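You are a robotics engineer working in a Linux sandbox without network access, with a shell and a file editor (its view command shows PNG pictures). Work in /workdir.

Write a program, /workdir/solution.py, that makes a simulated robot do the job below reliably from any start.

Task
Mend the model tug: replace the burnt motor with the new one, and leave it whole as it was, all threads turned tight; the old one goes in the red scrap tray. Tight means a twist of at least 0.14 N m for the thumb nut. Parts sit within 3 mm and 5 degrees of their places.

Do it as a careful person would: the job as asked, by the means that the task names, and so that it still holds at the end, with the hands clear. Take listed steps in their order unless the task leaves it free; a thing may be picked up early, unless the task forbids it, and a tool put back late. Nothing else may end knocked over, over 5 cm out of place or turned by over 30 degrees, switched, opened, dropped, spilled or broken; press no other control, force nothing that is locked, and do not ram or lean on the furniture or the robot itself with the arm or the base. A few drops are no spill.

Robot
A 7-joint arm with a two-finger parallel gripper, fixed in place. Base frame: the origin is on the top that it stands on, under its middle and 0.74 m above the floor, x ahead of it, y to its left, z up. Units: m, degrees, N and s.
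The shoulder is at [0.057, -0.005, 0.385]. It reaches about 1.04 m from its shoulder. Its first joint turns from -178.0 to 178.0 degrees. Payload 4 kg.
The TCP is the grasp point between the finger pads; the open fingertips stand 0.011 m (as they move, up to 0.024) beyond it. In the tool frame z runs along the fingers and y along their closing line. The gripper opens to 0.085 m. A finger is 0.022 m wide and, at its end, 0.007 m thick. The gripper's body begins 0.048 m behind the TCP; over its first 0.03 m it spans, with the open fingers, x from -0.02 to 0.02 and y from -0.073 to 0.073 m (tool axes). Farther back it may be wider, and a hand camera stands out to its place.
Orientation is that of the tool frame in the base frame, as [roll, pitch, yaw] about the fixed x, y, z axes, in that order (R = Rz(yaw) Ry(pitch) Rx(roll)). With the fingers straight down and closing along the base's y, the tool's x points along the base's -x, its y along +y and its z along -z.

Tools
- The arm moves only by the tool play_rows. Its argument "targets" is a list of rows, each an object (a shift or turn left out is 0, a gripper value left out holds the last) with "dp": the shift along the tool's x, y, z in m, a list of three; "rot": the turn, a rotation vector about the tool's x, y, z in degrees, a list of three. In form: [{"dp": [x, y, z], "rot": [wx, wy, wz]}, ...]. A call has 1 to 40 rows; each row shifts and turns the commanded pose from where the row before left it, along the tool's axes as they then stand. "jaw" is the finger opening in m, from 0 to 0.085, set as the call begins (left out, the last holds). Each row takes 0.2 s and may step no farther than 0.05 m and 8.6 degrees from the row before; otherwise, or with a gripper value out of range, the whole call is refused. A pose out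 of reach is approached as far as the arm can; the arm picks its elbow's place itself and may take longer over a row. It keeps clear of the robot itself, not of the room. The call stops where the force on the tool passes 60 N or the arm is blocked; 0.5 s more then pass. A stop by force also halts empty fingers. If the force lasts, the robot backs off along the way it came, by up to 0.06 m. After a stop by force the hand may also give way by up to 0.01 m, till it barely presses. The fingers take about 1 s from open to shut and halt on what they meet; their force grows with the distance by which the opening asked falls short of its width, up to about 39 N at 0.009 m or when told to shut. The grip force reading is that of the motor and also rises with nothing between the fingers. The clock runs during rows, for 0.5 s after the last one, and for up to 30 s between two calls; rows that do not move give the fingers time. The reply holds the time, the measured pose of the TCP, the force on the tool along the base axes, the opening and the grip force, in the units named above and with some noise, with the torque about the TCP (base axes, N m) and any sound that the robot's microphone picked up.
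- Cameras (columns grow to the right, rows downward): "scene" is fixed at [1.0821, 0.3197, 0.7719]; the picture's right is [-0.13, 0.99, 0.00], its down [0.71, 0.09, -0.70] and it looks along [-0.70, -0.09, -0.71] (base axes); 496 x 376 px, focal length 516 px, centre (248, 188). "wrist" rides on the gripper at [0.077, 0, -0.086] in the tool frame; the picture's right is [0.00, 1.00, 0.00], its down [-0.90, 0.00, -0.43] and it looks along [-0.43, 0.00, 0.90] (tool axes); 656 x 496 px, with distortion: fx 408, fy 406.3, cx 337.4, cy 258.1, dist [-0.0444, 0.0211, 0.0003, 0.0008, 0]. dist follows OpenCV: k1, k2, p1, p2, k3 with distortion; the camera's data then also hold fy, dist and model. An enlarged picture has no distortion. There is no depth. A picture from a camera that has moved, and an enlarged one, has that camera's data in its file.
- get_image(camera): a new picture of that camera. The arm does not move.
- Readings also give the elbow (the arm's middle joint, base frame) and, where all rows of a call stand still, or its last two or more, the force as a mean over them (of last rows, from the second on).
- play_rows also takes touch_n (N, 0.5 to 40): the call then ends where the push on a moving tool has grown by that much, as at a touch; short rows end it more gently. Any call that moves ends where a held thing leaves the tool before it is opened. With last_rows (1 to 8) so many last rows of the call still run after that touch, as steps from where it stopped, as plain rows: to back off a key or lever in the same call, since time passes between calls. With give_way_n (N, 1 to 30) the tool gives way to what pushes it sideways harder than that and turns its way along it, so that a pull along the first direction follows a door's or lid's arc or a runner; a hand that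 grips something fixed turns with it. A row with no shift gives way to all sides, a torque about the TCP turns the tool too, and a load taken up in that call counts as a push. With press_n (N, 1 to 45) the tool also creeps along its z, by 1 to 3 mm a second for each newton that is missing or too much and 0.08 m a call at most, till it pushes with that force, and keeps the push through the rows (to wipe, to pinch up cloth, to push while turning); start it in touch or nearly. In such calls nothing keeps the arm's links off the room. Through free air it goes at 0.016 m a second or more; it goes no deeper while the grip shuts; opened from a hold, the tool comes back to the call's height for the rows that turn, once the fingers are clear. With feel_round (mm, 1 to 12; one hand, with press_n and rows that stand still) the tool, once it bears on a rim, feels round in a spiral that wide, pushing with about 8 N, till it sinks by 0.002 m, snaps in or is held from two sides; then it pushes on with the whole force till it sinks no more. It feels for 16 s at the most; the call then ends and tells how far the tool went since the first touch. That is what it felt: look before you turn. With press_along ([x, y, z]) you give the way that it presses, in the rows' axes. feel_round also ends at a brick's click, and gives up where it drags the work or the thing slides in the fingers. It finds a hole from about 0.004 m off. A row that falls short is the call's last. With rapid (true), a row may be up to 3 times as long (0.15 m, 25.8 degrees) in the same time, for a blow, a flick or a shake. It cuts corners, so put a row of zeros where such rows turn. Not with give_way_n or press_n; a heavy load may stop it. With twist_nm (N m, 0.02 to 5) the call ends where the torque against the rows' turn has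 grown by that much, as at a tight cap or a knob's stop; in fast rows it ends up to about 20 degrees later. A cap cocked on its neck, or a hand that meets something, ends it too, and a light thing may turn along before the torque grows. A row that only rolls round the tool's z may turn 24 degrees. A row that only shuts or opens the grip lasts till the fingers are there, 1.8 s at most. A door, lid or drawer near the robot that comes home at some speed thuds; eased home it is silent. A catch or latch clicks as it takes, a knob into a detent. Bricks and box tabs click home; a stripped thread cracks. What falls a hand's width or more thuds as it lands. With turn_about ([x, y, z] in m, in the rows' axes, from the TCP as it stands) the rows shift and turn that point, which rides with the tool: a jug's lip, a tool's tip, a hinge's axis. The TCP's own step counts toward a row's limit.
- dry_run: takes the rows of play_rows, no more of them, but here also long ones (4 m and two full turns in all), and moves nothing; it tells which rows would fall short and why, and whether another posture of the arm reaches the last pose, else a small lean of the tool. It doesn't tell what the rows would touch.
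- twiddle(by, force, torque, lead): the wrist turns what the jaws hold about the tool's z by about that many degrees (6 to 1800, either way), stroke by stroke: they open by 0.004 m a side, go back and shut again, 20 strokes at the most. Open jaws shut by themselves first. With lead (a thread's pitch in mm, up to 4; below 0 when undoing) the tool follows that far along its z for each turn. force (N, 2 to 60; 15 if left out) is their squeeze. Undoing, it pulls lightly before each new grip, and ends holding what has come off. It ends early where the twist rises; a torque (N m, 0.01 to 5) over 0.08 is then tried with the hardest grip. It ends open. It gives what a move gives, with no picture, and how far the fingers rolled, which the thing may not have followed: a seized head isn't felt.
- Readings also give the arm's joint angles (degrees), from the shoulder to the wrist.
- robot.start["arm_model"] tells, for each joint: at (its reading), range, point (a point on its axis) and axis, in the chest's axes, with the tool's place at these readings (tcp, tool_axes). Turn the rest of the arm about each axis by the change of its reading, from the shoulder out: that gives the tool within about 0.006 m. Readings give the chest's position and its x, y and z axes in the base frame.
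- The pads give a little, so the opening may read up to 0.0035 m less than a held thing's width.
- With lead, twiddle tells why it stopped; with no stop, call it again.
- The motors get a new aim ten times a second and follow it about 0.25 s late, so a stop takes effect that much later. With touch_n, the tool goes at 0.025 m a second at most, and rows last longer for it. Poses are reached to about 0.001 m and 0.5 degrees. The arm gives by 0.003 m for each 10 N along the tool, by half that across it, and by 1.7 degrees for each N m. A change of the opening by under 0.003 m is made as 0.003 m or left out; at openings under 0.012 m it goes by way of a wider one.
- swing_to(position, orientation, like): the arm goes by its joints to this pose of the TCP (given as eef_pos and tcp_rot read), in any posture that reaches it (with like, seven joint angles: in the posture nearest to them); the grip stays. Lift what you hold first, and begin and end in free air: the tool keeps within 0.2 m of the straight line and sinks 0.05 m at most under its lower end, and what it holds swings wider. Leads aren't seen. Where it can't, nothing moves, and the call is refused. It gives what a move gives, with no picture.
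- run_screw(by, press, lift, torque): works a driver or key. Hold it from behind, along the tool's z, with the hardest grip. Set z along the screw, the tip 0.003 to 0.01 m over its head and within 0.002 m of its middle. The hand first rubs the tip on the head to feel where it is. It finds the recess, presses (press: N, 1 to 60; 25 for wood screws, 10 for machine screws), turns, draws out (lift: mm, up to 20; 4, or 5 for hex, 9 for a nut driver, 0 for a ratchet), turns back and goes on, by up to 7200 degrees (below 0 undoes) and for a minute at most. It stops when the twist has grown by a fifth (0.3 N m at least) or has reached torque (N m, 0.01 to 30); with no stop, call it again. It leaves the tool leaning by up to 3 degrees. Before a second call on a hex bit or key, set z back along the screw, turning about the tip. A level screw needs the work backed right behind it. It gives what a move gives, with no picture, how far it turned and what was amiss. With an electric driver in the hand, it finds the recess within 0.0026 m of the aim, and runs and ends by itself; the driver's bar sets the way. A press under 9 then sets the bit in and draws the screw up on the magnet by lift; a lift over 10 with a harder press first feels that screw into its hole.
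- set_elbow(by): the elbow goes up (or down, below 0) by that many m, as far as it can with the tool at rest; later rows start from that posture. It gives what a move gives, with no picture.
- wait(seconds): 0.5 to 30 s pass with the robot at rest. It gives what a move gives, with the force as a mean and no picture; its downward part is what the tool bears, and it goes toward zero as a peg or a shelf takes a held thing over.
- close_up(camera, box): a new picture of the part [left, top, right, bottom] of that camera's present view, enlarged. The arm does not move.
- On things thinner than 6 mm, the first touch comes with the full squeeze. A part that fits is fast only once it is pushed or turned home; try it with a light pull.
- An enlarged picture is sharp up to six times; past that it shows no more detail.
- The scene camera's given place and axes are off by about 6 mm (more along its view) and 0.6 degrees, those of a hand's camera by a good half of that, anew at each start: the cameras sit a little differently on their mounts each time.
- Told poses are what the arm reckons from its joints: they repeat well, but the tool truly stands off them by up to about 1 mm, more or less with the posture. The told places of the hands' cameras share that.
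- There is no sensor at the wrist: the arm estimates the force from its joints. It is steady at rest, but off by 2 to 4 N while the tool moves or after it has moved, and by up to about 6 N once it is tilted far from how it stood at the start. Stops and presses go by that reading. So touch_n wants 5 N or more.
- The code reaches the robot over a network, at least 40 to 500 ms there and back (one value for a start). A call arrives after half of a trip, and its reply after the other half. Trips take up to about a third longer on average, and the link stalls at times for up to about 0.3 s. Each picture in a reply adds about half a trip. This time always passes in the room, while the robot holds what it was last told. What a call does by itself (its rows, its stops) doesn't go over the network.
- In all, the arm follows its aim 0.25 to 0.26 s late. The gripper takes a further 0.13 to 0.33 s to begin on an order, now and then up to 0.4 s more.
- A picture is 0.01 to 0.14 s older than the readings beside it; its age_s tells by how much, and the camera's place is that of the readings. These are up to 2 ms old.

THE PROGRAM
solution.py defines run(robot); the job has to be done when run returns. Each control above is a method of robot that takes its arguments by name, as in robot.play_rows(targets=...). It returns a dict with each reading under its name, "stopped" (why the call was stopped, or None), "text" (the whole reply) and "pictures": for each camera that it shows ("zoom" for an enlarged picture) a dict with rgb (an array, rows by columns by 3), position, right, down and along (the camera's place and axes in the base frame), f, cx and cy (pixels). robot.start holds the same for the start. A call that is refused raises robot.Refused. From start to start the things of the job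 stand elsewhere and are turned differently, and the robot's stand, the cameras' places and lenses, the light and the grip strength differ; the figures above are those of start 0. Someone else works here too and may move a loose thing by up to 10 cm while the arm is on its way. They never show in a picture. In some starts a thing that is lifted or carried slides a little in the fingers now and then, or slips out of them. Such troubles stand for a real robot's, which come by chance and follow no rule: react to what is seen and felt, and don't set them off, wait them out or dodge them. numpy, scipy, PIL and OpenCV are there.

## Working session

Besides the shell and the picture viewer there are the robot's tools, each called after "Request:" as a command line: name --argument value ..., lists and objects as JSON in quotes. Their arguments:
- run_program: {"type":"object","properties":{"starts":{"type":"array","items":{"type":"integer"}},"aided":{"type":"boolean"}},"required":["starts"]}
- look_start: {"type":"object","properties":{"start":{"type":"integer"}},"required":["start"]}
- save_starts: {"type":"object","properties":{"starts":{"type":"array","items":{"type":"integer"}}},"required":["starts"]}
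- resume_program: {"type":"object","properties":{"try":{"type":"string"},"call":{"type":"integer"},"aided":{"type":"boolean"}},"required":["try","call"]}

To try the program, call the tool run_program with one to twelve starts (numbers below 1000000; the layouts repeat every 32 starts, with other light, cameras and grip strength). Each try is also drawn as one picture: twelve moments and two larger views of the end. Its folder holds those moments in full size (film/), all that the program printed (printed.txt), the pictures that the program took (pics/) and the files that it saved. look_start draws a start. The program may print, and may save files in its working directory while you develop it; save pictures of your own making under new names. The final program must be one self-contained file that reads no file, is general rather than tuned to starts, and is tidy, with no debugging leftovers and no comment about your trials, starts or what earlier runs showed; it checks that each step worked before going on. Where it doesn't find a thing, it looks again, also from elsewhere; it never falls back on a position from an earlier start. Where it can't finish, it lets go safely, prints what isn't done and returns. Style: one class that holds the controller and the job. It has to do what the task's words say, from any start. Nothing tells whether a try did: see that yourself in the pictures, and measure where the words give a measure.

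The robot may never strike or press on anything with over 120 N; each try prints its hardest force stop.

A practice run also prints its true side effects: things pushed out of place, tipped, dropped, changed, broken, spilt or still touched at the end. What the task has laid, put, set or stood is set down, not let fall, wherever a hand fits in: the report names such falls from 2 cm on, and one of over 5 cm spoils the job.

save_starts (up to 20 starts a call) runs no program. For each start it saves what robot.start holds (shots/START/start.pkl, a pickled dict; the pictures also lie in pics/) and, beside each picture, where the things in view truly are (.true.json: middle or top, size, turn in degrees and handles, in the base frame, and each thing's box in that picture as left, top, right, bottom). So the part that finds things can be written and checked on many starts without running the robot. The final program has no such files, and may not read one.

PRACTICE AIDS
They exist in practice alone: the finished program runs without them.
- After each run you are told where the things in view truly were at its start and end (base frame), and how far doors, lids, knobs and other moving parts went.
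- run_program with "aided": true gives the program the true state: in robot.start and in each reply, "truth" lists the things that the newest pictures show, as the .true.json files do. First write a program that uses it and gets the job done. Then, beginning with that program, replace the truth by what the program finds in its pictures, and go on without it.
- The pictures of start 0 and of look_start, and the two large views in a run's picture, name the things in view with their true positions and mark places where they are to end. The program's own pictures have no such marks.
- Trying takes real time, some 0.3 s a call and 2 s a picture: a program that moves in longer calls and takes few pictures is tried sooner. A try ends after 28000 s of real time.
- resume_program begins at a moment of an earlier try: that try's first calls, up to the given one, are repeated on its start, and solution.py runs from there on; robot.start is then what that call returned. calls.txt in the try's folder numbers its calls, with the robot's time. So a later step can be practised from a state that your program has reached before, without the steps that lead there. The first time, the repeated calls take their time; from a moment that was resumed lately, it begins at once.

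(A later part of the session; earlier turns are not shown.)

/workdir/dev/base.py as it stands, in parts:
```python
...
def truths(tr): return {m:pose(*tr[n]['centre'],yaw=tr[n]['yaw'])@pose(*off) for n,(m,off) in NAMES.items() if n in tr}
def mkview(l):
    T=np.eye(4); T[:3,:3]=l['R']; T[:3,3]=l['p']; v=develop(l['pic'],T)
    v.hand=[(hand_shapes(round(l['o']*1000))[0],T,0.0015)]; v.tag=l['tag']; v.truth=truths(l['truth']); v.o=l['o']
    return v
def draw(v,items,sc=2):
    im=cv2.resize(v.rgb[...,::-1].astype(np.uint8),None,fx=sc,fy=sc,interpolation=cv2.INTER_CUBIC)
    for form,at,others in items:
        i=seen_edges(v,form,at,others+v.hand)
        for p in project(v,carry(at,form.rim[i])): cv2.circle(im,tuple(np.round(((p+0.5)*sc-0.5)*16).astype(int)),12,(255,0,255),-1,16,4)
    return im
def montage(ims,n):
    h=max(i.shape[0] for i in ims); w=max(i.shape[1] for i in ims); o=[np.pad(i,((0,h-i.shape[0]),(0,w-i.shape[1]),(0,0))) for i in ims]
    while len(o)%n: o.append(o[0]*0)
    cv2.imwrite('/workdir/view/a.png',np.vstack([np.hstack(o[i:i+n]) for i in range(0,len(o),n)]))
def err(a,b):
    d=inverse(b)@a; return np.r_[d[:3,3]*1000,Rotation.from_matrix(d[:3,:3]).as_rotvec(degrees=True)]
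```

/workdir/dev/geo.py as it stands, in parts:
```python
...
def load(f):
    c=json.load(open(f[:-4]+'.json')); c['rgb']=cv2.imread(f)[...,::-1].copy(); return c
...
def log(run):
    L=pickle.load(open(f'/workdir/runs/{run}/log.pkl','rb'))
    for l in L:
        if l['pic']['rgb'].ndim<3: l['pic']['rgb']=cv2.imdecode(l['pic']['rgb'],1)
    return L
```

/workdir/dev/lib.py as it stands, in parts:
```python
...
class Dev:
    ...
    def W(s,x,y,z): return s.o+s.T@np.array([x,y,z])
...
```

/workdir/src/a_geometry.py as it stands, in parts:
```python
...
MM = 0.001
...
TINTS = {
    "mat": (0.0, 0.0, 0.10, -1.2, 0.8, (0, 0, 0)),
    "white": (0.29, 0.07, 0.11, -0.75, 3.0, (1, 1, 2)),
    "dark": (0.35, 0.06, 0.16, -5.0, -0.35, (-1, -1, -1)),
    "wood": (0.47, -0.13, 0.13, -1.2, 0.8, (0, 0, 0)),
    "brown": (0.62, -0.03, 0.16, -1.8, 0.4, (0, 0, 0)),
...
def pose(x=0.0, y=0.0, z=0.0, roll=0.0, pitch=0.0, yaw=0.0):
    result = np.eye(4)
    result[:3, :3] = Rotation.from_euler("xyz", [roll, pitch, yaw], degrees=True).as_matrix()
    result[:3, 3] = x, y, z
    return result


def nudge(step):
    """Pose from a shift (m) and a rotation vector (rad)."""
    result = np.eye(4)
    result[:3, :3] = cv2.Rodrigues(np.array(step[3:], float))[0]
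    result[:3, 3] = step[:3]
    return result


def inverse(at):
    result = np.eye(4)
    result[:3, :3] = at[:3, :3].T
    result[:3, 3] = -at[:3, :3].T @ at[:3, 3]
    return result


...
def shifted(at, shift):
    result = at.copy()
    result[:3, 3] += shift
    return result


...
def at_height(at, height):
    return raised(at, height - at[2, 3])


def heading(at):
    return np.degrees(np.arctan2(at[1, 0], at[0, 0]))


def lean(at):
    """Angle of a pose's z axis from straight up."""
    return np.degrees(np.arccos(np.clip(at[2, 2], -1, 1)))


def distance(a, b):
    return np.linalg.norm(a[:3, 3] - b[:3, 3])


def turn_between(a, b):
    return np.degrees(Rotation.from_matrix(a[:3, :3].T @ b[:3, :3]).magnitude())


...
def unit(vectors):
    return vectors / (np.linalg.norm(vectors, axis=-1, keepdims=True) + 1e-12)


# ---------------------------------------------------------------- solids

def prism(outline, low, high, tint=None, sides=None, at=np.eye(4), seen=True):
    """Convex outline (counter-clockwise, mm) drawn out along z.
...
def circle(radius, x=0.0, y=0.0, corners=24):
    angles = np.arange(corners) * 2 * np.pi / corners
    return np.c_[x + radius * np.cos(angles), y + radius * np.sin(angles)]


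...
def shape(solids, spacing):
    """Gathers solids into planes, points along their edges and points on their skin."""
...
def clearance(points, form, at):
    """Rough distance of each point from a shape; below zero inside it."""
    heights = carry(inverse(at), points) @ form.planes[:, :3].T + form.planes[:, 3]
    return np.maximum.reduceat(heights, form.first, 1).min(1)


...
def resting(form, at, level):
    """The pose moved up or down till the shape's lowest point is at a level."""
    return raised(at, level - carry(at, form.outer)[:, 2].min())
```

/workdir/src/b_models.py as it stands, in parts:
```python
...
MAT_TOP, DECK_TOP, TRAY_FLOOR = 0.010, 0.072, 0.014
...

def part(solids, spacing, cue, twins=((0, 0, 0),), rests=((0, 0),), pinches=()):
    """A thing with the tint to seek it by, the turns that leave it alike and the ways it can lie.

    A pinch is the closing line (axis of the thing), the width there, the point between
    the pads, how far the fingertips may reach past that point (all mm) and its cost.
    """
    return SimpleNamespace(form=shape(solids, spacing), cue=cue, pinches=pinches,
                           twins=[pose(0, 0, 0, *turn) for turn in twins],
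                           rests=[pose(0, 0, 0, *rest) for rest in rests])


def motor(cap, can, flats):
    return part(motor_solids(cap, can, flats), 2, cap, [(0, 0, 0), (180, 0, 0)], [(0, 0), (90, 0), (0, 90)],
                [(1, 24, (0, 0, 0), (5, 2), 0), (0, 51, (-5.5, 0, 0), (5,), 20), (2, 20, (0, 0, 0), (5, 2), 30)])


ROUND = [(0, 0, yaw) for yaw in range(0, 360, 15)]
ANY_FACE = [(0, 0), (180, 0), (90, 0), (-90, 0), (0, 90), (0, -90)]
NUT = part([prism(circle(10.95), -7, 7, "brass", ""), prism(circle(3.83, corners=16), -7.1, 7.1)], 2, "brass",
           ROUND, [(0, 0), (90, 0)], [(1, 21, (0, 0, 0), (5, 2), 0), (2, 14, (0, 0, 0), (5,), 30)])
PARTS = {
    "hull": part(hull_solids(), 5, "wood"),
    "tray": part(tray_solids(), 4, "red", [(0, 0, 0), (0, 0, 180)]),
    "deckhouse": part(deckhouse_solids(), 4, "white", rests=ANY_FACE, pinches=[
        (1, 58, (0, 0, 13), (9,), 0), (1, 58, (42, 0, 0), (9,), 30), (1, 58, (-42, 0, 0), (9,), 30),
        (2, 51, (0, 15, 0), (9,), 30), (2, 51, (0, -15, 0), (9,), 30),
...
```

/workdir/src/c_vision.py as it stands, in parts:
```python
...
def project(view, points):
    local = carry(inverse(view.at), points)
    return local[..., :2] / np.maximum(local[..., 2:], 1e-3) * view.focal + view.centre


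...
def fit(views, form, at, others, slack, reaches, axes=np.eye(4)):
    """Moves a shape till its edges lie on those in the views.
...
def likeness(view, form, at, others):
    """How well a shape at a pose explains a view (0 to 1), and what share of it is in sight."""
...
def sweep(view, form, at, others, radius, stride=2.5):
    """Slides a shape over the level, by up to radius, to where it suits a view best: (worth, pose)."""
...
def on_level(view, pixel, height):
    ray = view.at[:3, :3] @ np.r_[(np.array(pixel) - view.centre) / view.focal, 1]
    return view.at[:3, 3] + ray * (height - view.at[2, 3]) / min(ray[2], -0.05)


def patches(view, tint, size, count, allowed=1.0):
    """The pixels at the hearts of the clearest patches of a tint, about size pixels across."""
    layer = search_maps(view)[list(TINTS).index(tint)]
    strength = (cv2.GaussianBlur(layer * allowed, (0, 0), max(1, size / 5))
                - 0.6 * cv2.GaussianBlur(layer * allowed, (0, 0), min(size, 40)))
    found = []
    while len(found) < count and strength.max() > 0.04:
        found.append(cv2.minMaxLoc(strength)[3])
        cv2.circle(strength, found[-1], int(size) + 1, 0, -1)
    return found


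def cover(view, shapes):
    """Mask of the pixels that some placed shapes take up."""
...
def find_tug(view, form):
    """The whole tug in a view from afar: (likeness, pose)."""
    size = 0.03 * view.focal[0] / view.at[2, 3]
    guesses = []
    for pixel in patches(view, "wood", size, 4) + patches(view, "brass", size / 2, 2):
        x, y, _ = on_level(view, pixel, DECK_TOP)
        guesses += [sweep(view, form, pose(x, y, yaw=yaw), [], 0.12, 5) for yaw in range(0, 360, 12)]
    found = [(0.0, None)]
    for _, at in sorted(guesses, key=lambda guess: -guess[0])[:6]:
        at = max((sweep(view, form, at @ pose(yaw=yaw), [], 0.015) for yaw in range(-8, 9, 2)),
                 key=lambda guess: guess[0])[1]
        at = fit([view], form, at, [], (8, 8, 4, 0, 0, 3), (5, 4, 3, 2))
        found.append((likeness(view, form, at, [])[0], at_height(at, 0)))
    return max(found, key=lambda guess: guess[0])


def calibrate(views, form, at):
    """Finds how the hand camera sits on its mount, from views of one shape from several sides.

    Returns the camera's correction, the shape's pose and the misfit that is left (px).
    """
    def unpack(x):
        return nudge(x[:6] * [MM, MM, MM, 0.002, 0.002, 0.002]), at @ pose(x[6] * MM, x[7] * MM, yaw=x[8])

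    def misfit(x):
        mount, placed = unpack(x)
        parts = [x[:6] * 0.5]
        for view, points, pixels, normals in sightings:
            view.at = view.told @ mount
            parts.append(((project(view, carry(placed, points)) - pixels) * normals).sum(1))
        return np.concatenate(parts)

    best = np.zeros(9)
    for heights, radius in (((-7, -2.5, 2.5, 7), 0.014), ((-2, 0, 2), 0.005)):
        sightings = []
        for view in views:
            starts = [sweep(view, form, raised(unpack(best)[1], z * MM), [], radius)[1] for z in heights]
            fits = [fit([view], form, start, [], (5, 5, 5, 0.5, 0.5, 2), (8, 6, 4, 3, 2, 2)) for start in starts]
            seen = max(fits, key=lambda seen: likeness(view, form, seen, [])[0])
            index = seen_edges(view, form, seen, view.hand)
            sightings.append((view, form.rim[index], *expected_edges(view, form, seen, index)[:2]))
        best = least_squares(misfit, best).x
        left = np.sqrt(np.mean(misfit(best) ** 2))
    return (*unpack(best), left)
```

```bash
cd /workdir && cat > src/d_things.py <<'EOF'


# ---------------------------------------------------------------- finding things

ON_LEVEL = (5, 5, 0, 0, 0, 8)
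ASKEW = (5, 5, 4, 8, 8, 8)
BETWEEN_PADS = (5, 1, 5, 1, 8, 1)
WIDE = (3, 2, 1.5, 1, 0.7, 0.4)
LEVELS = (MAT_TOP, 0.0, TRAY_FLOOR, DECK_TOP, 0.075, 0.095, 0.103, 0.109)


def blockers(world, name):
    return [(PARTS[other].form, at, 0.5 * MM) for other, at in world.items() if other != name]


@cache
def ways_to_lie(name):
    thing, ways = PARTS[name], []
    for rest, yaw in product(thing.rests, range(0, 360, 15)):
        way = pose(yaw=yaw) @ rest
        if all(abs(way @ twin - other).max() > 0.05 for other in ways for twin in thing.twins):
            ways.append(way)
    return ways


def tipped(name, at):
    """Angle by which a thing is off standing the right way up."""
    return min(lean(at @ twin) for twin in PARTS[name].twins)


def mismatch(name, at, place):
    """Distance and angle between a thing and a place, whichever twin of it suits best."""
    if PARTS[name].twins is ROUND:
        return distance(at, place), lean(inverse(place) @ at)
    return distance(at, place), min(turn_between(at @ twin, place) for twin in PARTS[name].twins)


def laid_flat(name, at):
    """The nearest pose in which a thing lies on one of its faces, and the angle to it."""
    thing = PARTS[name]
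    ups = [at[:3, :3] @ twin[:3, :3] @ rest[2, :3] for rest in thing.rests for twin in thing.twins]
    up = max(ups, key=lambda axis: axis[2])
    angle = np.arccos(min(1.0, up[2]))
    flat = nudge(np.r_[0, 0, 0, unit(np.cross(up, (0, 0, 1))) * angle]) @ at
    flat[:3, 3] = at[:3, 3]
    return flat, np.degrees(angle)


def borne(world, name, point, level, radius):
    """Tells whether there is something to stand on at this level, within a radius of a point."""
    shapes = [(form, at) for form, at, _ in blockers(world, name)]
    if level <= MAT_TOP:
        return all(clearance(np.array([[*point[:2], level + 4 * MM]]), *placed)[0] > 0 for placed in shapes)
    below = np.c_[np.r_[[point[:2]], circle(radius, *point[:2], 8)], np.full(9, level - MM)]
    return any(clearance(below, *placed).min() < 0.3 * MM for placed in shapes)


def refit(views, name, at, world, slack, sizes=(2, 1.2, 0.7, 0.4), axes=np.eye(4)):
    """Fits a thing from a guess at its pose, seeking edges within sizes (mm): (likeness, pose)."""
    form, others = PARTS[name].form, blockers(world, name)
    scale = MM * views[0].focal[0] / distance(views[0].at, at)
    at = fit(views, form, at, others, slack, [max(2, round(size * scale)) for size in sizes], axes)
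    marks = np.array([likeness(view, form, at, others) for view in views])
    return marks[:, 0] @ marks[:, 1] / max(marks[:, 1].sum(), 0.2), at


def settle(views, name, at, world):
    """Fits a thing askew, and flat on each level that may bear it; the best: (likeness, pose)."""
    form = PARTS[name].form
    score, free = refit(views, name, at, world, ASKEW, WIDE)
    found = [(score - 0.05, free)]
    flat, angle = laid_flat(name, free)
    ray = flat[:3, 3] - views[0].at[:3, 3]
    for level in LEVELS:
        drop = resting(form, flat, level)[2, 3] - flat[2, 3]
        if angle < 15 and abs(drop) < 8 * MM and borne(world, name, flat[:3, 3], level, 0.3 * max(form.high)):
            score, placed = refit(views, name, shifted(flat, ray * drop / ray[2]), world, ON_LEVEL)
            found.append((score - 0.03 * (level == 0), placed))
    return best(found)


def track(view, name, at, world):
    """Fits a thing that should be about where it was: (likeness, pose)."""
    thing, others = PARTS[name], blockers(world, name)
    slid = best(sweep(view, thing.form, turned(at, yaw), others, 0.015)
                for yaw in ((0,) if thing.twins is ROUND else range(-12, 13, 3)))[1]
    found = [refit([view], name, start, world, ON_LEVEL, WIDE) for start in (at, slid)]
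    if thing.pinches:
        score, other = settle([view], name, best(found)[1], world)
        found.append((score - 0.02, other))
    return best(found)


def track_held(view, name, at, world):
    """Fits a thing between the pads, where it may have slid: (likeness, pose)."""
    stayed = refit([view], name, at, world, (0, 0.3, 0, 0, 0, 0.3), axes=view.tool)
    starts = [shifted(at, view.tool[:3, :3] @ (x * MM, 0, z * MM))
              for x, z in ((0, 0), (2.5, 2), (5, 5), (-2.5, -2), (-5, -4), (0, 8))]
    score, slid = best(refit([view], name, start, world, BETWEEN_PADS, WIDE, view.tool) for start in starts)
    return best([stayed, (score - 0.03, slid)])


def seek(views, name, world, area):
    """Looks for a thing lying any way on any level, mostly within an area: all (likeness, pose)."""
    view, thing, others = views[0], PARTS[name], blockers(world, name)
    span = np.sort(thing.form.high - thing.form.low)
    size = span[1] * view.focal[0] / view.at[2, 3]
    alike = [other for other in others if list(TINTS).index(thing.cue) in other[0].tints]
    allowed = np.where(cover(view, [area]), 1.0, 0.4) * np.where(cover(view, alike), 0.6, 1.0)
    allowed[cover(view, view.hand)] = 0
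    guesses = []
    for pixel, level in product(patches(view, thing.cue, size, 7, allowed.astype(np.float32)),
                                (MAT_TOP, DECK_TOP, 0.1) if thing.pinches else (MAT_TOP,)):
        if borne(world, name, on_level(view, pixel, level + span[0] / 2), level, span[1] / 2):
            for way in ways_to_lie(name):
                lying = resting(thing.form, way, level)
                start = shifted(lying, on_level(view, pixel, level + span[0] / 2) * (1, 1, 0))
                worth, at = sweep(view, thing.form, start, others, 0.5 * span[2] + 0.004, max(2.0, size / 20))
                guesses.append((worth - 0.02 * (tipped(name, at) > 45), at))
    found, tried = [], []
    for worth, at in sorted(guesses, key=lambda guess: -guess[0]):
        if len(tried) < 12 and worth > 0.4 and all(
                distance(at, other) > 0.008 or turn_between(at, other) > 20 for other in tried):
            tried.append(at)
            at = refit([view], name, at, world, (5, 5, 2, 0, 0, 10), (4, 3, 2))[1]
            score, at = settle(views, name, at, world) if thing.pinches else track(view, name, at, world)
            found.append((score - 0.04 * (tipped(name, at) > 45), at))
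    return found
EOF
python - <<'EOF'
import re
p='/workdir/src/a_geometry.py'; s=open(p).read()
s=s.replace('''def heading(at):
    return np.degrees(np.arctan2(at[1, 0], at[0, 0]))
''','''def turned(at, angle):
    """The pose turned on the spot about the vertical."""
    return shifted(pose(yaw=angle) @ shifted(at, -at[:3, 3]), at[:3, 3])
''')
s=s.replace('''

# ---------------------------------------------------------------- solids''','''

def best(guesses):
    """The best of some (likeness, pose) pairs."""
    return max(guesses, key=lambda guess: guess[0], default=(0.0, None))


# ---------------------------------------------------------------- solids''')
open(p,'w').write(s)
p='/workdir/src/c_vision.py'; s=open(p).read()
s=s.replace('''    found = [(0.0, None)]
    for _, at in sorted(guesses, key=lambda guess: -guess[0])[:6]:
        at = max((sweep(view, form, at @ pose(yaw=yaw), [], 0.015) for yaw in range(-8, 9, 2)),
                 key=lambda guess: guess[0])[1]''','''    found = []
    for _, at in sorted(guesses, key=lambda guess: -guess[0])[:6]:
        at = best(sweep(view, form, turned(at, yaw), [], 0.015) for yaw in range(-8, 9, 2))[1]''')
s=s.replace("    return max(found, key=lambda guess: guess[0])\n","    return best(found)\n")
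s=s.replace("best = np.zeros(9)","guess = np.zeros(9)").replace("unpack(best)","unpack(guess)").replace("best = least_squares(misfit, best).x","guess = least_squares(misfit, guess).x").replace("misfit(best)","misfit(guess)")
s=s.replace('''        left = np.sqrt(np.mean(misfit(guess) ** 2))
    return (*unpack(guess), left)''','''    return (*unpack(guess), np.sqrt(np.mean(misfit(guess) ** 2)))''')
open(p,'w').write(s)
p='/workdir/src/b_models.py'; s=open(p).read()
s=s.replace("def part(solids, spacing, cue, twins=((0, 0, 0),), rests=((0, 0),), pinches=()):","def part(solids, spacing, cue, twins=(np.eye(4),), rests=((0, 0),), pinches=()):")
s=s.replace('''pinches=pinches,
                           twins=[pose(0, 0, 0, *turn) for turn in twins],
''','''pinches=pinches, twins=twins,
''')
s=s.replace("[(0, 0, 0), (180, 0, 0)], [(0, 0), (90, 0), (0, 90)],","[pose(), pose(roll=180)],\n                [(0, 0), (90, 0), (0, 90)],")
s=s.replace("ROUND = [(0, 0, yaw) for yaw in range(0, 360, 15)]","ROUND = [pose(yaw=yaw) for yaw in range(0, 360, 15)]\nEITHER_END = [pose(), pose(yaw=180)]")
s=s.replace("[(0, 0, 0), (0, 0, 180)]","EITHER_END")
s=s.replace("ROUND, [(0, 0), (90, 0)], [(1, 21","ROUND, [(0, 0), (180, 0), (90, 0)], [(1, 21")
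open(p,'w').write(s)
EOF
cat > dev/t_track.py <<'EOF'
exec(open('/workdir/dev/base.py').read())
MO=pickle.load(open('/workdir/dev/mounts.pkl','rb'))
TAG={'tug deckhouse':'deckhouse','thumb nut':'fore nut','blue motor clamp':'clamp','new motor':'new motor','burnt motor':'burnt motor'}
out={}
for run in sys.argv[1:]:
    L=geo.log(run); W={}; H=at_height(truths(L[0]['truth'])['deckhouse'],0); G=None
    for i,l in enumerate(L):
        W.update(truths(l['truth'])); W.setdefault('hull',H)
        if 'dist' not in l['pic']: continue
        v=mkview(l); v.at=v.told@MO[run]
        k,_,n=l['tag'].partition(' '); n=TAG.get(n)
        w=dict(W)
        if n=='fore nut' and 'aft nut' in v.truth and distance(w['aft nut'],v.tool)<distance(w['fore nut'],v.tool): n='aft nut'
        if 'nut' in str(n) and 'aft nut' not in v.truth: w.pop('aft nut',None)
        if distance(at_height(v.tool,0),H)<0.06 and i>4:
            t=time.time(); sc,at=track(v,'hull',w['hull'],w); out.setdefault('hull '+k+' '+str(n)[-5:],[]).append(np.r_[sc,err(at,w['hull']),time.time()-t])
        if n and n in v.truth:
            if k in('pre','look','grip'):
                t=time.time(); sc,at=track(v,n,w[n],w); out.setdefault(k+' '+n[-5:],[]).append(np.r_[sc,err(at,w[n]),time.time()-t])
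                if k=='grip': G=inverse(v.tool)@at
            if k in('grip','over','low','set') and G is not None:
                t=time.time(); sc,at=track_held(v,n,v.tool@G,w); s2,a2=refit([v],n,v.tool@G,w,BETWEEN_PADS,WIDE,v.tool)
                d=inverse(v.tool)@at; d2=inverse(v.tool)@a2
                f=lambda d:np.r_[(d[:3,3]-G[:3,3])*1000,Rotation.from_matrix(d[:3,:3]@G[:3,:3].T).as_rotvec(degrees=True)]
                if i>24 or 'nut' not in n:
                    out.setdefault('held '+n[-5:],[]).append(np.r_[sc,f(d),time.time()-t]); out.setdefault('loose '+n[-5:],[]).append(np.r_[s2,f(d2),0])
for k in sorted(out):
    a=np.array(out[k]); print('%-18s n%3d'%(k,len(a)),'score min %.2f med %.2f'%(a[:,0].min(),np.median(a[:,0])),'mean',a[:,1:7].mean(0).round(1),'max',abs(a[:,1:7]).max(0).round(1),'%.2fs'%a[:,7].mean())
EOF
time python dev/t_track.py 020_start53 020_start44 020_start33
```

```text
grip clamp         n  6 score min 0.71 med 0.78 mean [ 0.7  0.1 -0.   0.   0.   0. ] max [1.  0.5 0.  0.  0.  0.3] 0.12s
grip e nut         n  3 score min 0.95 med 0.96 mean [-0.2  0.5  0.  -0.  -0.   0. ] max [0.7 0.9 0.  0.  0.  0. ] 0.08s
grip house         n  6 score min 0.71 med 0.80 mean [ 0.5  0.2 -0.1  0.5 -0.1  0.1] max [0.7 0.9 0.4 2.9 0.7 0.2] 0.08s
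grip motor         n  7 score min 0.56 med 0.63 mean [ 0.6  0.2 -0.   0.  -0.   0.2] max [1.2 0.7 0.1 0.  0.  0.4] 0.13s
grip t nut         n  3 score min 0.84 med 0.85 mean [-0.2  0.4  0.  -0.  -0.   0. ] max [0.7 0.9 0.  0.  0.  0. ] 0.08s
held clamp         n 24 score min 0.70 med 0.75 mean [-0.1  0.1  0.   0.1 -0.1  0. ] max [0.9 0.6 0.8 0.5 0.6 0.2] 0.13s
held e nut         n 12 score min 0.74 med 0.82 mean [-1.2  0.1  1.1 -0.  -1.9  0. ] max [6.3 0.6 5.6 0.2 7.8 0. ] 0.08s
held house         n 24 score min 0.74 med 0.80 mean [-0.1  0.   0.1 -0.1  0.1  0. ] max [1.1 0.4 1.  0.4 1.  0.5] 0.09s
held motor         n 25 score min 0.47 med 0.64 mean [-0.  -0.1 -0.3  0.1  0.5  0.1] max [0.7 1.  1.8 0.8 1.5 0.4] 0.14s
held t nut         n 12 score min 0.72 med 0.79 mean [-1.2 -0.1  1.  -0.  -2.6  0. ] max [ 5.8  0.6  5.   0.1 10.9  0.1] 0.08s
hull bed None      n  9 score min 0.72 med 0.75 mean [ 0.6 -0.1 -0.  -0.   0.  -0. ] max [0.9 0.8 0.  0.  0.  0.1] 0.14s
hull closed None   n  3 score min 0.69 med 0.70 mean [-0.3 -0.1 -0.   0.  -0.   0.1] max [0.9 0.3 0.  0.  0.  0.3] 0.13s
hull grip None     n  6 score min 0.64 med 0.69 mean [ 0.3  0.  -0.   0.  -0.   0. ] max [0.5 0.5 0.  0.  0.  0.2] 0.14s
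hull grip clamp    n  3 score min 0.60 med 0.61 mean [ 0.3 -0.  -0.  -0.   0.   0. ] max [0.4 0.6 0.  0.  0.  0.1] 0.12s
hull grip house    n  3 score min 0.29 med 0.30 mean [ 0.1 -0.3 -0.   0.   0.   0.1] max [0.4 0.6 0.  0.  0.  0.2] 0.10s
hull grip motor    n  3 score min 0.73 med 0.74 mean [ 0.3 -0.1 -0.  -0.   0.   0. ] max [0.5 0.5 0.  0.  0.  0.1] 0.13s
hull look clamp    n  3 score min 0.70 med 0.72 mean [ 0.4 -0.1 -0.   0.   0.  -0. ] max [0.5 0.7 0.  0.  0.  0.1] 0.14s
hull look house    n  3 score min 0.72 med 0.72 mean [-0.  -0.3 -0.   0.  -0.  -0.1] max [0.2 0.8 0.  0.  0.  0.2] 0.12s
hull look motor    n  3 score min 0.76 med 0.76 mean [ 0.5 -0.  -0.  -0.   0.   0. ] max [0.6 0.6 0.  0.  0.  0.1] 0.14s
hull low clamp     n  3 score min 0.70 med 0.72 mean [ 0.3 -0.  -0.   0.   0.  -0. ] max [0.6 0.7 0.  0.  0.  0.1] 0.14s
hull low e nut     n  3 score min 0.72 med 0.73 mean [ 0.5 -0.3 -0.  -0.  -0.  -0.2] max [1.8 1.  0.  0.  0.  0.5] 0.13s
hull low house     n  3 score min 0.24 med 0.29 mean [-0.2 -0.4 -0.   0.   0.   0.4] max [0.5 1.2 0.  0.  0.  0.7] 0.11s
hull low motor     n  3 score min 0.78 med 0.78 mean [ 0.2 -0.2 -0.  -0.   0.  -0. ] max [0.4 0.6 0.  0.  0.  0.1] 0.13s
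hull low t nut     n  3 score min 0.64 med 0.67 mean [ 0.2 -0.1 -0.  -0.   0.  -0.1] max [0.6 0.5 0.  0.  0.  0.3] 0.14s
hull nut None      n  6 score min 0.72 med 0.74 mean [ 0.2 -0.1 -0.  -0.  -0.   0. ] max [0.6 0.6 0.  0.  0.  0.1] 0.13s
hull open None     n 12 score min 0.66 med 0.72 mean [ 0.1 -0.2  0.  -0.   0.   0. ] max [0.5 0.9 0.  0.  0.  0.4] 0.15s
hull over clamp    n  3 score min 0.73 med 0.73 mean [ 0.4 -0.1 -0.  -0.   0.   0.1] max [0.7 0.5 0.  0.  0.  0.2] 0.14s
hull over e nut    n  3 score min 0.73 med 0.74 mean [-0.1 -0.2 -0.  -0.  -0.  -0.2] max [0.4 0.9 0.  0.  0.  0.6] 0.13s
hull over house    n  3 score min 0.29 med 0.31 mean [-0.1 -0.5 -0.   0.   0.   0.4] max [0.5 0.6 0.  0.  0.  0.8] 0.11s
hull over motor    n  3 score min 0.71 med 0.73 mean [ 0.3 -0.  -0.  -0.   0.  -0. ] max [0.6 0.6 0.  0.  0.  0.1] 0.14s
hull over t nut    n  3 score min 0.61 med 0.61 mean [ 0.2 -0.1  0.  -0.   0.  -0. ] max [0.6 0.5 0.  0.  0.  0.1] 0.15s
hull pre clamp     n  3 score min 0.69 med 0.72 mean [ 0.3 -0.  -0.   0.   0.  -0. ] max [0.4 0.6 0.  0.  0.  0.1] 0.14s
hull pre house     n  3 score min 0.71 med 0.74 mean [-0.  -0.3 -0.   0.  -0.  -0.1] max [0.3 0.9 0.  0.  0.  0.2] 0.12s
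hull pre motor     n  3 score min 0.76 med 0.79 mean [ 0.2 -0.  -0.  -0.  -0.  -0. ] max [0.4 0.5 0.  0.  0.  0.1] 0.14s
hull run None      n  6 score min 0.62 med 0.74 mean [-0.   0.1 -0.  -0.  -0.   0.1] max [0.8 1.2 0.  0.  0.  0.5] 0.13s
hull set clamp     n  3 score min 0.62 med 0.63 mean [ 0.1 -0.2 -0.  -0.  -0.   0. ] max [0.4 0.6 0.  0.  0.  0.1] 0.12s
hull set e nut     n  3 score min 0.65 med 0.66 mean [ 1.3 -0.1 -0.   0.  -0.   0.1] max [2.6 1.3 0.  0.  0.  0.6] 0.13s
hull set house     n  3 score min 0.28 med 0.31 mean [-0.5 -0.3 -0.   0.   0.   0.3] max [1.1 0.4 0.  0.  0.  0.5] 0.11s
hull set motor     n  3 score min 0.74 med 0.75 mean [ 0.3 -0.1 -0.  -0.   0.   0. ] max [0.6 0.4 0.  0.  0.  0.1] 0.12s
hull set t nut     n  3 score min 0.69 med 0.71 mean [ 0.3 -0.2 -0.  -0.   0.  -0. ] max [0.5 0.4 0.  0.  0.  0.1] 0.13s
hull tight None    n 24 score min 0.58 med 0.70 mean [ 0.4 -0.  -0.  -0.  -0.   0.2] max [0.8 0.8 0.  0.  0.  0.5] 0.14s
look clamp         n  6 score min 0.89 med 0.90 mean [ 0.6  0.1 -0.   0.  -0.   0. ] max [1.1 0.7 0.  0.  0.  0.4] 0.10s
look e nut         n  3 score min 0.81 med 0.81 mean [-0.   0.2 -0.4 -3.  -1.1 -0. ] max [0.4 1.1 1.3 9.  3.3 0.1] 0.07s
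look house         n  6 score min 0.84 med 0.94 mean [ 0.5 -0.1  0.   0.   0.   0.1] max [0.9 1.2 0.  0.  0.  0.4] 0.09s
look motor         n  7 score min 0.67 med 0.72 mean [ 0.7  0.1 -0.   0.  -0.  -0.1] max [1.3 0.7 0.  0.  0.  0.6] 0.11s
look t nut         n  3 score min 0.82 med 0.82 mean [ 0.   0.2 -0.3 -3.1 -2.   0. ] max [1.  0.5 0.9 9.4 6.1 0. ] 0.07s
loose clamp        n 24 score min 0.73 med 0.78 mean [-0.2  0.1  0.1  0.2 -0.2  0. ] max [0.9 0.6 0.8 0.5 0.6 0.2] 0.00s
loose e nut        n 12 score min 0.77 med 0.84 mean [-0.9  0.1  0.7 -0.  -1.8 -0. ] max [6.1 0.6 5.6 0.2 7.8 0. ] 0.00s
loose house        n 24 score min 0.73 med 0.81 mean [-0.1  0.1  0.2 -0.1  0.2 -0. ] max [1.1 0.4 0.8 0.4 0.7 0.6] 0.00s
loose motor        n 25 score min 0.50 med 0.66 mean [-0.  -0.1 -0.4  0.1  0.6  0.1] max [0.7 1.  1.8 0.8 1.5 0.4] 0.00s
loose t nut        n 12 score min 0.75 med 0.80 mean [-3.8 -0.1  3.7 -0.1 -6.  -0. ] max [ 6.   0.6  6.2  0.2 10.9  0.1] 0.00s
pre clamp          n  6 score min 0.78 med 0.89 mean [ 0.7  0.2 -0.   0.  -0.   0. ] max [1.4 0.7 0.  0.  0.  0.5] 0.12s
pre e nut          n  3 score min 0.75 med 0.75 mean [-0.1  0.3 -0.  -0.  -0.   2.1] max [0.6 0.5 0.  0.  0.  5.9] 0.09s
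pre house          n  6 score min 0.82 med 0.95 mean [ 0.7 -0.   0.2  0.   0.2  0.1] max [2.3 1.  1.4 0.2 1.4 0.4] 0.09s
pre motor          n  7 score min 0.61 med 0.72 mean [ 0.7  0.1 -0.  -0.  -0.  -0.1] max [1.2 0.6 0.  0.  0.  0.5] 0.13s
pre t nut          n  3 score min 0.74 med 0.76 mean [-0.  -0.2 -0.8 -1.  -0.1  4.1] max [0.8 1.8 2.3 3.1 0.2 6.9] 0.09s
real	0m42.499s
user	1m9.439s
sys	0m0.699s
```

```bash
cd /workdir && cat > dev/t_nut.py <<'EOF'
exec(open('/workdir/dev/base.py').read())
MO=pickle.load(open('/workdir/dev/mounts.pkl','rb')); ims=[]
for run in ['020_start53','020_start44']:
    L=geo.log(run); W={}
    for i,l in enumerate(L):
        W.update(truths(l['truth']))
        if i>45 and l['tag'] in('grip thumb nut','over thumb nut','low thumb nut') and len(ims)<12:
            v=mkview(l); v.at=v.told@MO[run]; w=dict(W); n='fore nut'
            if 'aft nut' in v.truth and distance(w['aft nut'],v.tool)<distance(w['fore nut'],v.tool): n='aft nut'
            if 'aft nut' not in v.truth: w.pop('aft nut',None)
            if l['tag'].startswith('grip'): G=inverse(v.tool)@track(v,n,w[n],w)[1]
            s,a=refit([v],n,v.tool@G,w,BETWEEN_PADS,WIDE,v.tool); s0,a0=refit([v],n,v.tool@G,w,(0,0.3,0,0,0,0.3),axes=v.tool)
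            print(run,l['tag'],'%.2f %.2f'%(s0,s),err(a,a0))
            im=draw(v,[(NUT.form,a0,[])],4); u,vv=(project(v,a0[:3,3])*4).astype(int); ims.append(im[vv-200:vv+200,u-200:u+200])
montage(ims,4)
EOF
python dev/t_nut.py
```

```text
020_start53 grip thumb nut 0.84 0.86 [ 2.   -4.84 -5.47 -6.09 -2.54 -0.02]
020_start53 over thumb nut 0.69 0.77 [  1.76  -4.53  -4.09 -10.08  -4.24  -0.04]
020_start53 low thumb nut 0.77 0.79 [ 2.05 -4.87 -5.36 -6.23 -2.79  0.03]
020_start53 grip thumb nut 0.96 0.96 [-0.06  0.16  0.24 -0.14 -0.11 -0.  ]
020_start53 over thumb nut 0.49 0.80 [ 2.66 -5.5  -5.43 -6.83 -3.02 -0.01]
020_start53 low thumb nut 0.78 0.88 [-0.48  1.22  1.73  1.18  0.29  0.01]
020_start44 grip thumb nut 0.85 0.83 [ 2.06 -5.48 -6.06 -5.83 -2.39 -0.  ]
020_start44 over thumb nut 0.58 0.75 [ 1.8  -5.58 -5.04 -9.24 -3.91  0.  ]
020_start44 low thumb nut 0.77 0.77 [ 2.06 -5.61 -6.15 -6.72 -2.8   0.03]
020_start44 grip thumb nut 0.95 0.97 [-0.14  0.34  0.51 -0.74 -0.12 -0.  ]
020_start44 over thumb nut 0.65 0.77 [ 1.6  -4.56 -5.12 -7.25 -2.82  0.01]
020_start44 low thumb nut 0.58 0.82 [-0.55  2.77  2.62  0.84  0.47 -0.  ]
```

View /workdir/view/a.png

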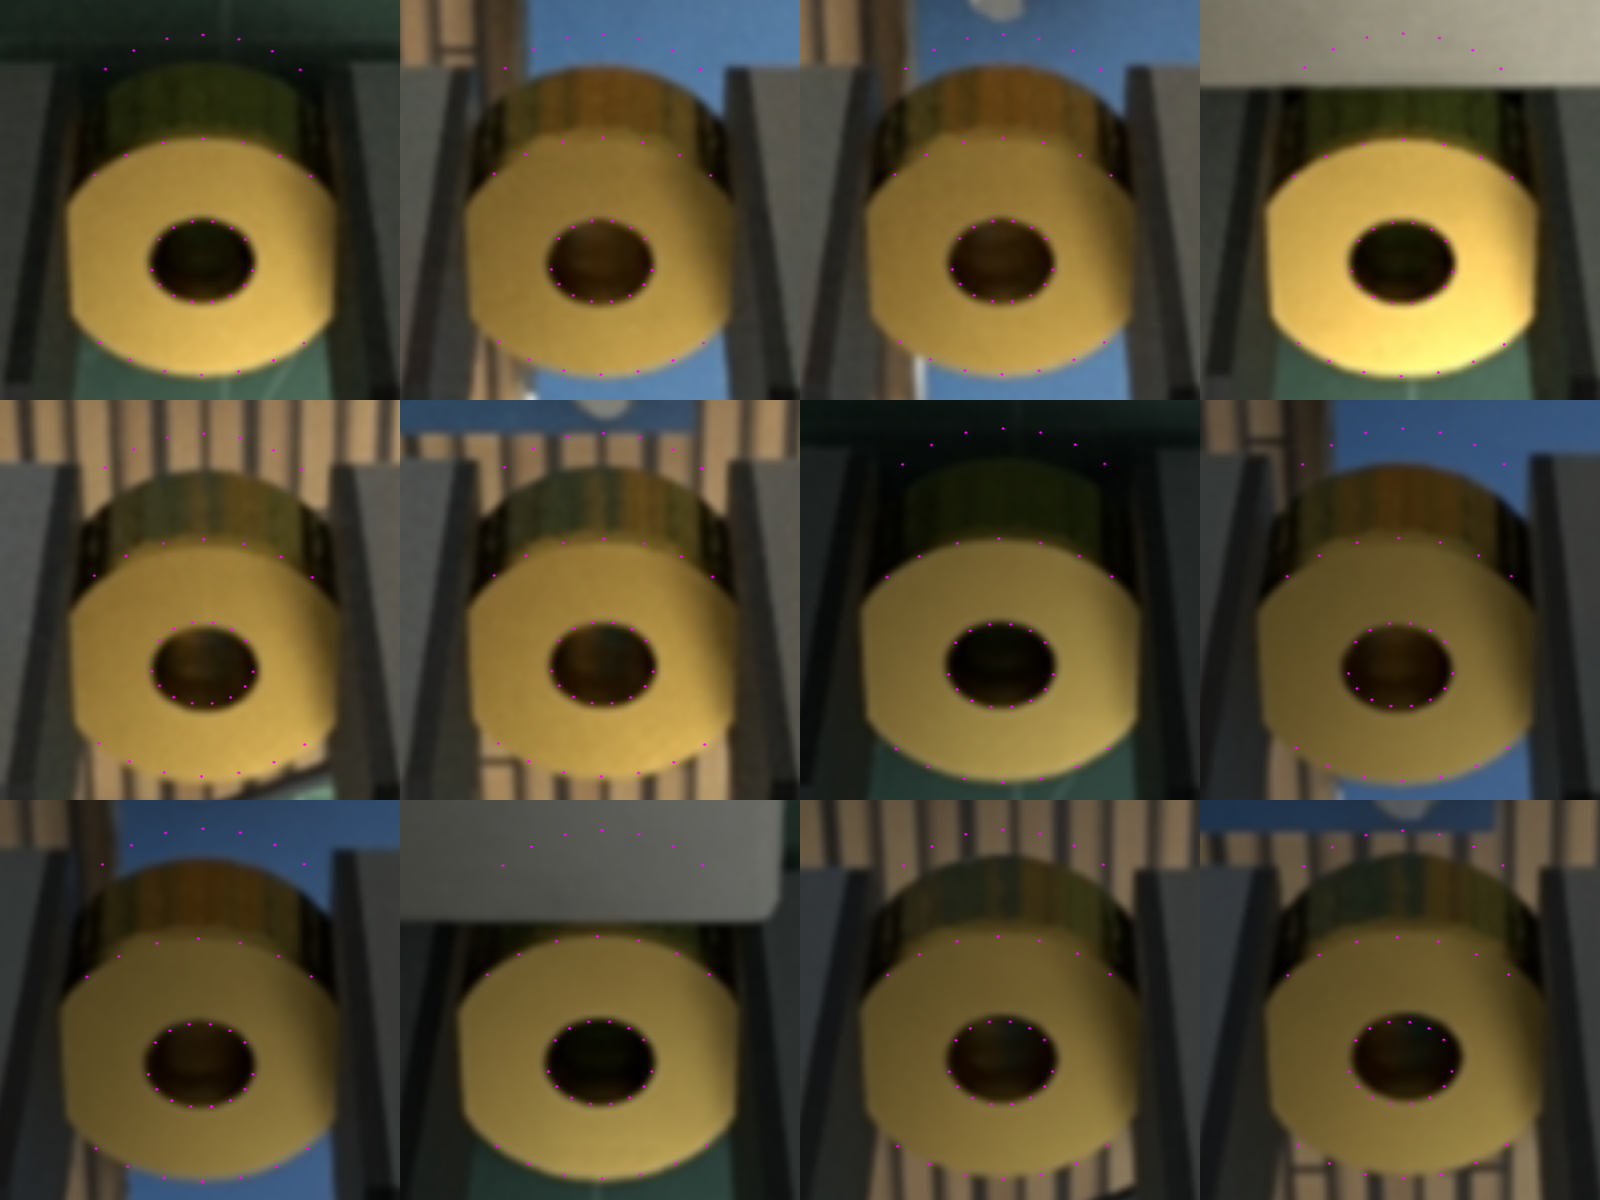

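```bash
cd /workdir && cat > dev/t_nut2.py <<'EOF'
exec(open('/workdir/dev/base.py').read())
MO=pickle.load(open('/workdir/dev/mounts.pkl','rb')); ims=[]
for run in ['020_start41','020_start43']:
    L=geo.log(run); k=0
    for i,l in enumerate(L):
        if 'dist' not in l['pic']: continue
        for n,t in l['truth'].items():
            if 'thumb' in n and t['tilt']>60 and ('nut' in l['tag']) and k<(6 if '41' in run else 6) and (i%2==0 or '43' in run):
                v=mkview(l); v.at=v.told@MO[run]; u,vv=(project(v,np.array(t['centre']))*4).astype(int)
                im=cv2.resize(l['pic']['rgb'][...,::-1],None,fx=4,fy=4,interpolation=cv2.INTER_CUBIC)[max(vv-170,0):vv+170,max(u-170,0):u+170].copy()
                cv2.putText(im,f"{run[4:]} {i} {l['tag']}",(3,14),0,0.5,(255,0,255),1); ims.append(im); k+=1; print(run,i,t)
montage(ims,4)
EOF
python dev/t_nut2.py | cut -c1-170
```

```text
020_start41 66 {'name': 'thumb nut', 'centre': [0.289, 0.523, 0.017], 'size': [0.022, 0.022, 0.014], 'yaw': -147.0, 'tilt': 180, 'foot_top_z': [0.01, 0.024]}
020_start41 68 {'name': 'thumb nut', 'centre': [0.289, 0.523, 0.017], 'size': [0.022, 0.022, 0.014], 'yaw': -147.0, 'tilt': 180, 'foot_top_z': [0.01, 0.024]}
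020_start41 70 {'name': 'thumb nut', 'centre': [0.277, 0.525, 0.022], 'size': [0.022, 0.022, 0.014], 'yaw': -151.0, 'tilt': 139, 'foot_top_z': [0.007, 0.037]}
020_start41 74 {'name': 'thumb nut', 'centre': [0.281, 0.52, 0.017], 'size': [0.022, 0.022, 0.014], 'yaw': -153.0, 'tilt': 180, 'foot_top_z': [0.01, 0.024]}
020_start41 76 {'name': 'thumb nut', 'centre': [0.129, 0.55, 0.151], 'size': [0.022, 0.022, 0.014], 'yaw': -157.0, 'tilt': 179, 'foot_top_z': [0.144, 0.159]}
020_start41 78 {'name': 'thumb nut', 'centre': [0.13, 0.55, 0.111], 'size': [0.022, 0.022, 0.014], 'yaw': -157.0, 'tilt': 179, 'foot_top_z': [0.104, 0.118]}
020_start43 71 {'name': 'thumb nut', 'centre': [0.508, -0.222, 0.02], 'size': [0.022, 0.022, 0.014], 'yaw': -40.0, 'tilt': 90, 'foot_top_z': [0.006, 0.035]}
020_start43 73 {'name': 'thumb nut', 'centre': [0.508, -0.222, 0.02], 'size': [0.022, 0.022, 0.014], 'yaw': -40.0, 'tilt': 90, 'foot_top_z': [0.006, 0.035]}
020_start43 74 {'name': 'thumb nut', 'centre': [0.508, -0.222, 0.02], 'size': [0.022, 0.022, 0.014], 'yaw': -40.0, 'tilt': 90, 'foot_top_z': [0.006, 0.035]}
020_start43 75 {'name': 'thumb nut', 'centre': [0.508, -0.221, 0.02], 'size': [0.022, 0.022, 0.014], 'yaw': -39.0, 'tilt': 90, 'foot_top_z': [0.006, 0.035]}
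020_start43 76 {'name': 'thumb nut', 'centre': [0.469, -0.055, 0.155], 'size': [0.022, 0.022, 0.014], 'yaw': -39.0, 'tilt': 90, 'foot_top_z': [0.141, 0.17]}
020_start43 77 {'name': 'thumb nut', 'centre': [0.47, -0.054, 0.143], 'size': [0.022, 0.022, 0.014], 'yaw': -39.0, 'tilt': 90, 'foot_top_z': [0.128, 0.157]}
```

View /workdir/view/a.png

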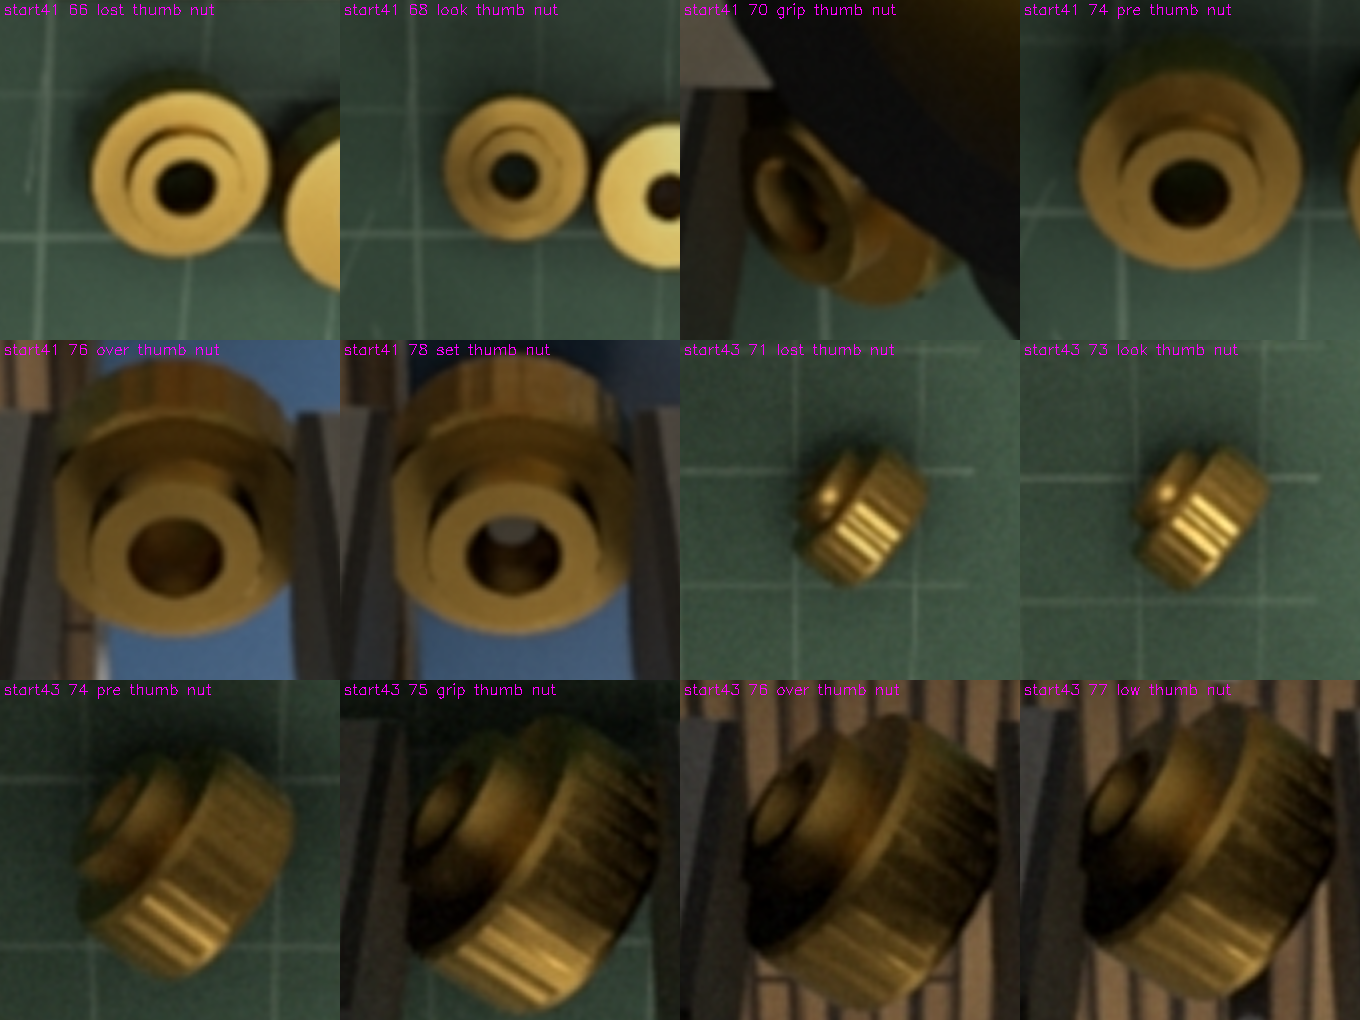

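```bash
cd /workdir && cat > dev/t_nut3.py <<'EOF'
exec(open('/workdir/dev/base.py').read())
MO=pickle.load(open('/workdir/dev/mounts.pkl','rb')); cases=[]
for run in ['020_start41','020_start43','020_start53','020_start44','020_start4']:
    L=geo.log(run)
    for i,l in enumerate(L):
        if 'dist' not in l['pic'] or i<46: continue
        c=[t for n,t in l['truth'].items() if 'thumb' in n]
        if not c or l['tag'].split()[0] not in('pre','grip','low','over','look') or 'nut' not in l['tag']: continue
        t=min(c,key=lambda t:np.linalg.norm(t['centre']-l['p']))
        if t['tilt'] not in (0,1,179,180,90): continue
        v=mkview(l); v.at=v.told@MO[run]
        ats=[pose(*t['centre'],roll=t['tilt'])] if t['tilt']!=90 else [pose(*t['centre'],roll=90,yaw=y) for y in range(0,360,10)]
        cases.append((v,ats,t['tilt']))
def mk(low,r,R=10.95,b=3.83): return shape([prism(circle(R),low,7,"brass",""),prism(circle(r,corners=20),-7,low+0.1,"brass",""),prism(circle(b,corners=16),-7.1,7.1)],2)
F=mk(-2.5,6.7)
for k,(v,ats,tl) in enumerate(cases):
    at=best((likeness(v,F,a,[])[0],a) for a in [fit([v],F,a,[],(2,2,0,0,0,8),(6,4,3,2)) for a in ats])[1]; cases[k]=(v,at,tl)
def sc(F):
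    o={}
    for v,at,tl in cases: o.setdefault(round(tl/90),[]).append(likeness(v,F,fit([v],F,at,[],(2,2,0.1,0,0,8),(3,2)),[])[0])
    return np.array([np.mean(o[k]) for k in sorted(o)]).round(3).tolist()
for low in (-3.5,-3,-2.5,-2,-1.5,-1): print('low',low,sc(mk(low,6.7)))
for r in (6,6.3,6.6,6.9,7.2): print('r',r,sc(mk(-2.2,r)))
for R in (10.75,10.85,10.95,11.05): print('R',R,sc(mk(-2.2,6.6,R)))
for b in (3.6,3.7,3.8,3.9): print('b',b,sc(mk(-2.2,6.6,10.95,b)))
EOF
python dev/t_nut3.py
```

```text
low -3.5 [0.842, 0.332, 0.716]
low -3 [0.866, 0.329, 0.721]
low -2.5 [0.865, 0.339, 0.71]
low -2 [0.843, 0.349, 0.693]
low -1.5 [0.816, 0.335, 0.682]
low -1 [0.805, 0.322, 0.676]
r 6 [0.852, 0.353, 0.609]
r 6.3 [0.852, 0.353, 0.657]
r 6.6 [0.852, 0.343, 0.696]
r 6.9 [0.852, 0.347, 0.697]
r 7.2 [0.852, 0.347, 0.67]
R 10.75 [0.802, 0.349, 0.668]
R 10.85 [0.833, 0.348, 0.684]
R 10.95 [0.852, 0.343, 0.696]
R 11.05 [0.853, 0.348, 0.703]
b 3.6 [0.813, 0.349, 0.677]
b 3.7 [0.835, 0.349, 0.687]
b 3.8 [0.85, 0.348, 0.694]
b 3.9 [0.853, 0.343, 0.695]
```

```bash
cd /workdir && python - <<'EOF'
s=open('dev/t_nut3.py').read()
s=s[:s.index('for low in')]
s+='''
ims=[]
def mk2(side): return shape([prism(circle(11),-2.7,7,"brass",side),prism(circle(6.75,corners=20),-7,-2.6,"brass",side),prism(circle(3.85,corners=16),-7.1,7.1)],2)
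for side in ("","brass"):
    F=mk2(side); print(side,sc(F))
    for v,at,tl in cases:
        if tl==90:
            at=best((likeness(v,F,a,[])[0],a) for a in [fit([v],F,turned(at,y),[],(2,2,1,0,0,8),(6,4,3,2)) for y in range(0,360,10)])
            print('  %.2f'%at[0],end=''); at=at[1]
            im=draw(v,[(F,at,[])],4); u,vv=(project(v,at[:3,3])*4).astype(int); ims.append(im[vv-160:vv+160,u-160:u+160])
montage(ims,5)
'''
open('dev/t_nut4.py','w').write(s)
EOF
python dev/t_nut4.py
```

```text
 [0.867, 0.331, 0.722]
  0.00  0.42  0.46  0.44  0.44brass [0.786, 0.449, 0.651]
  0.57  0.63  0.58  0.53  0.42
```

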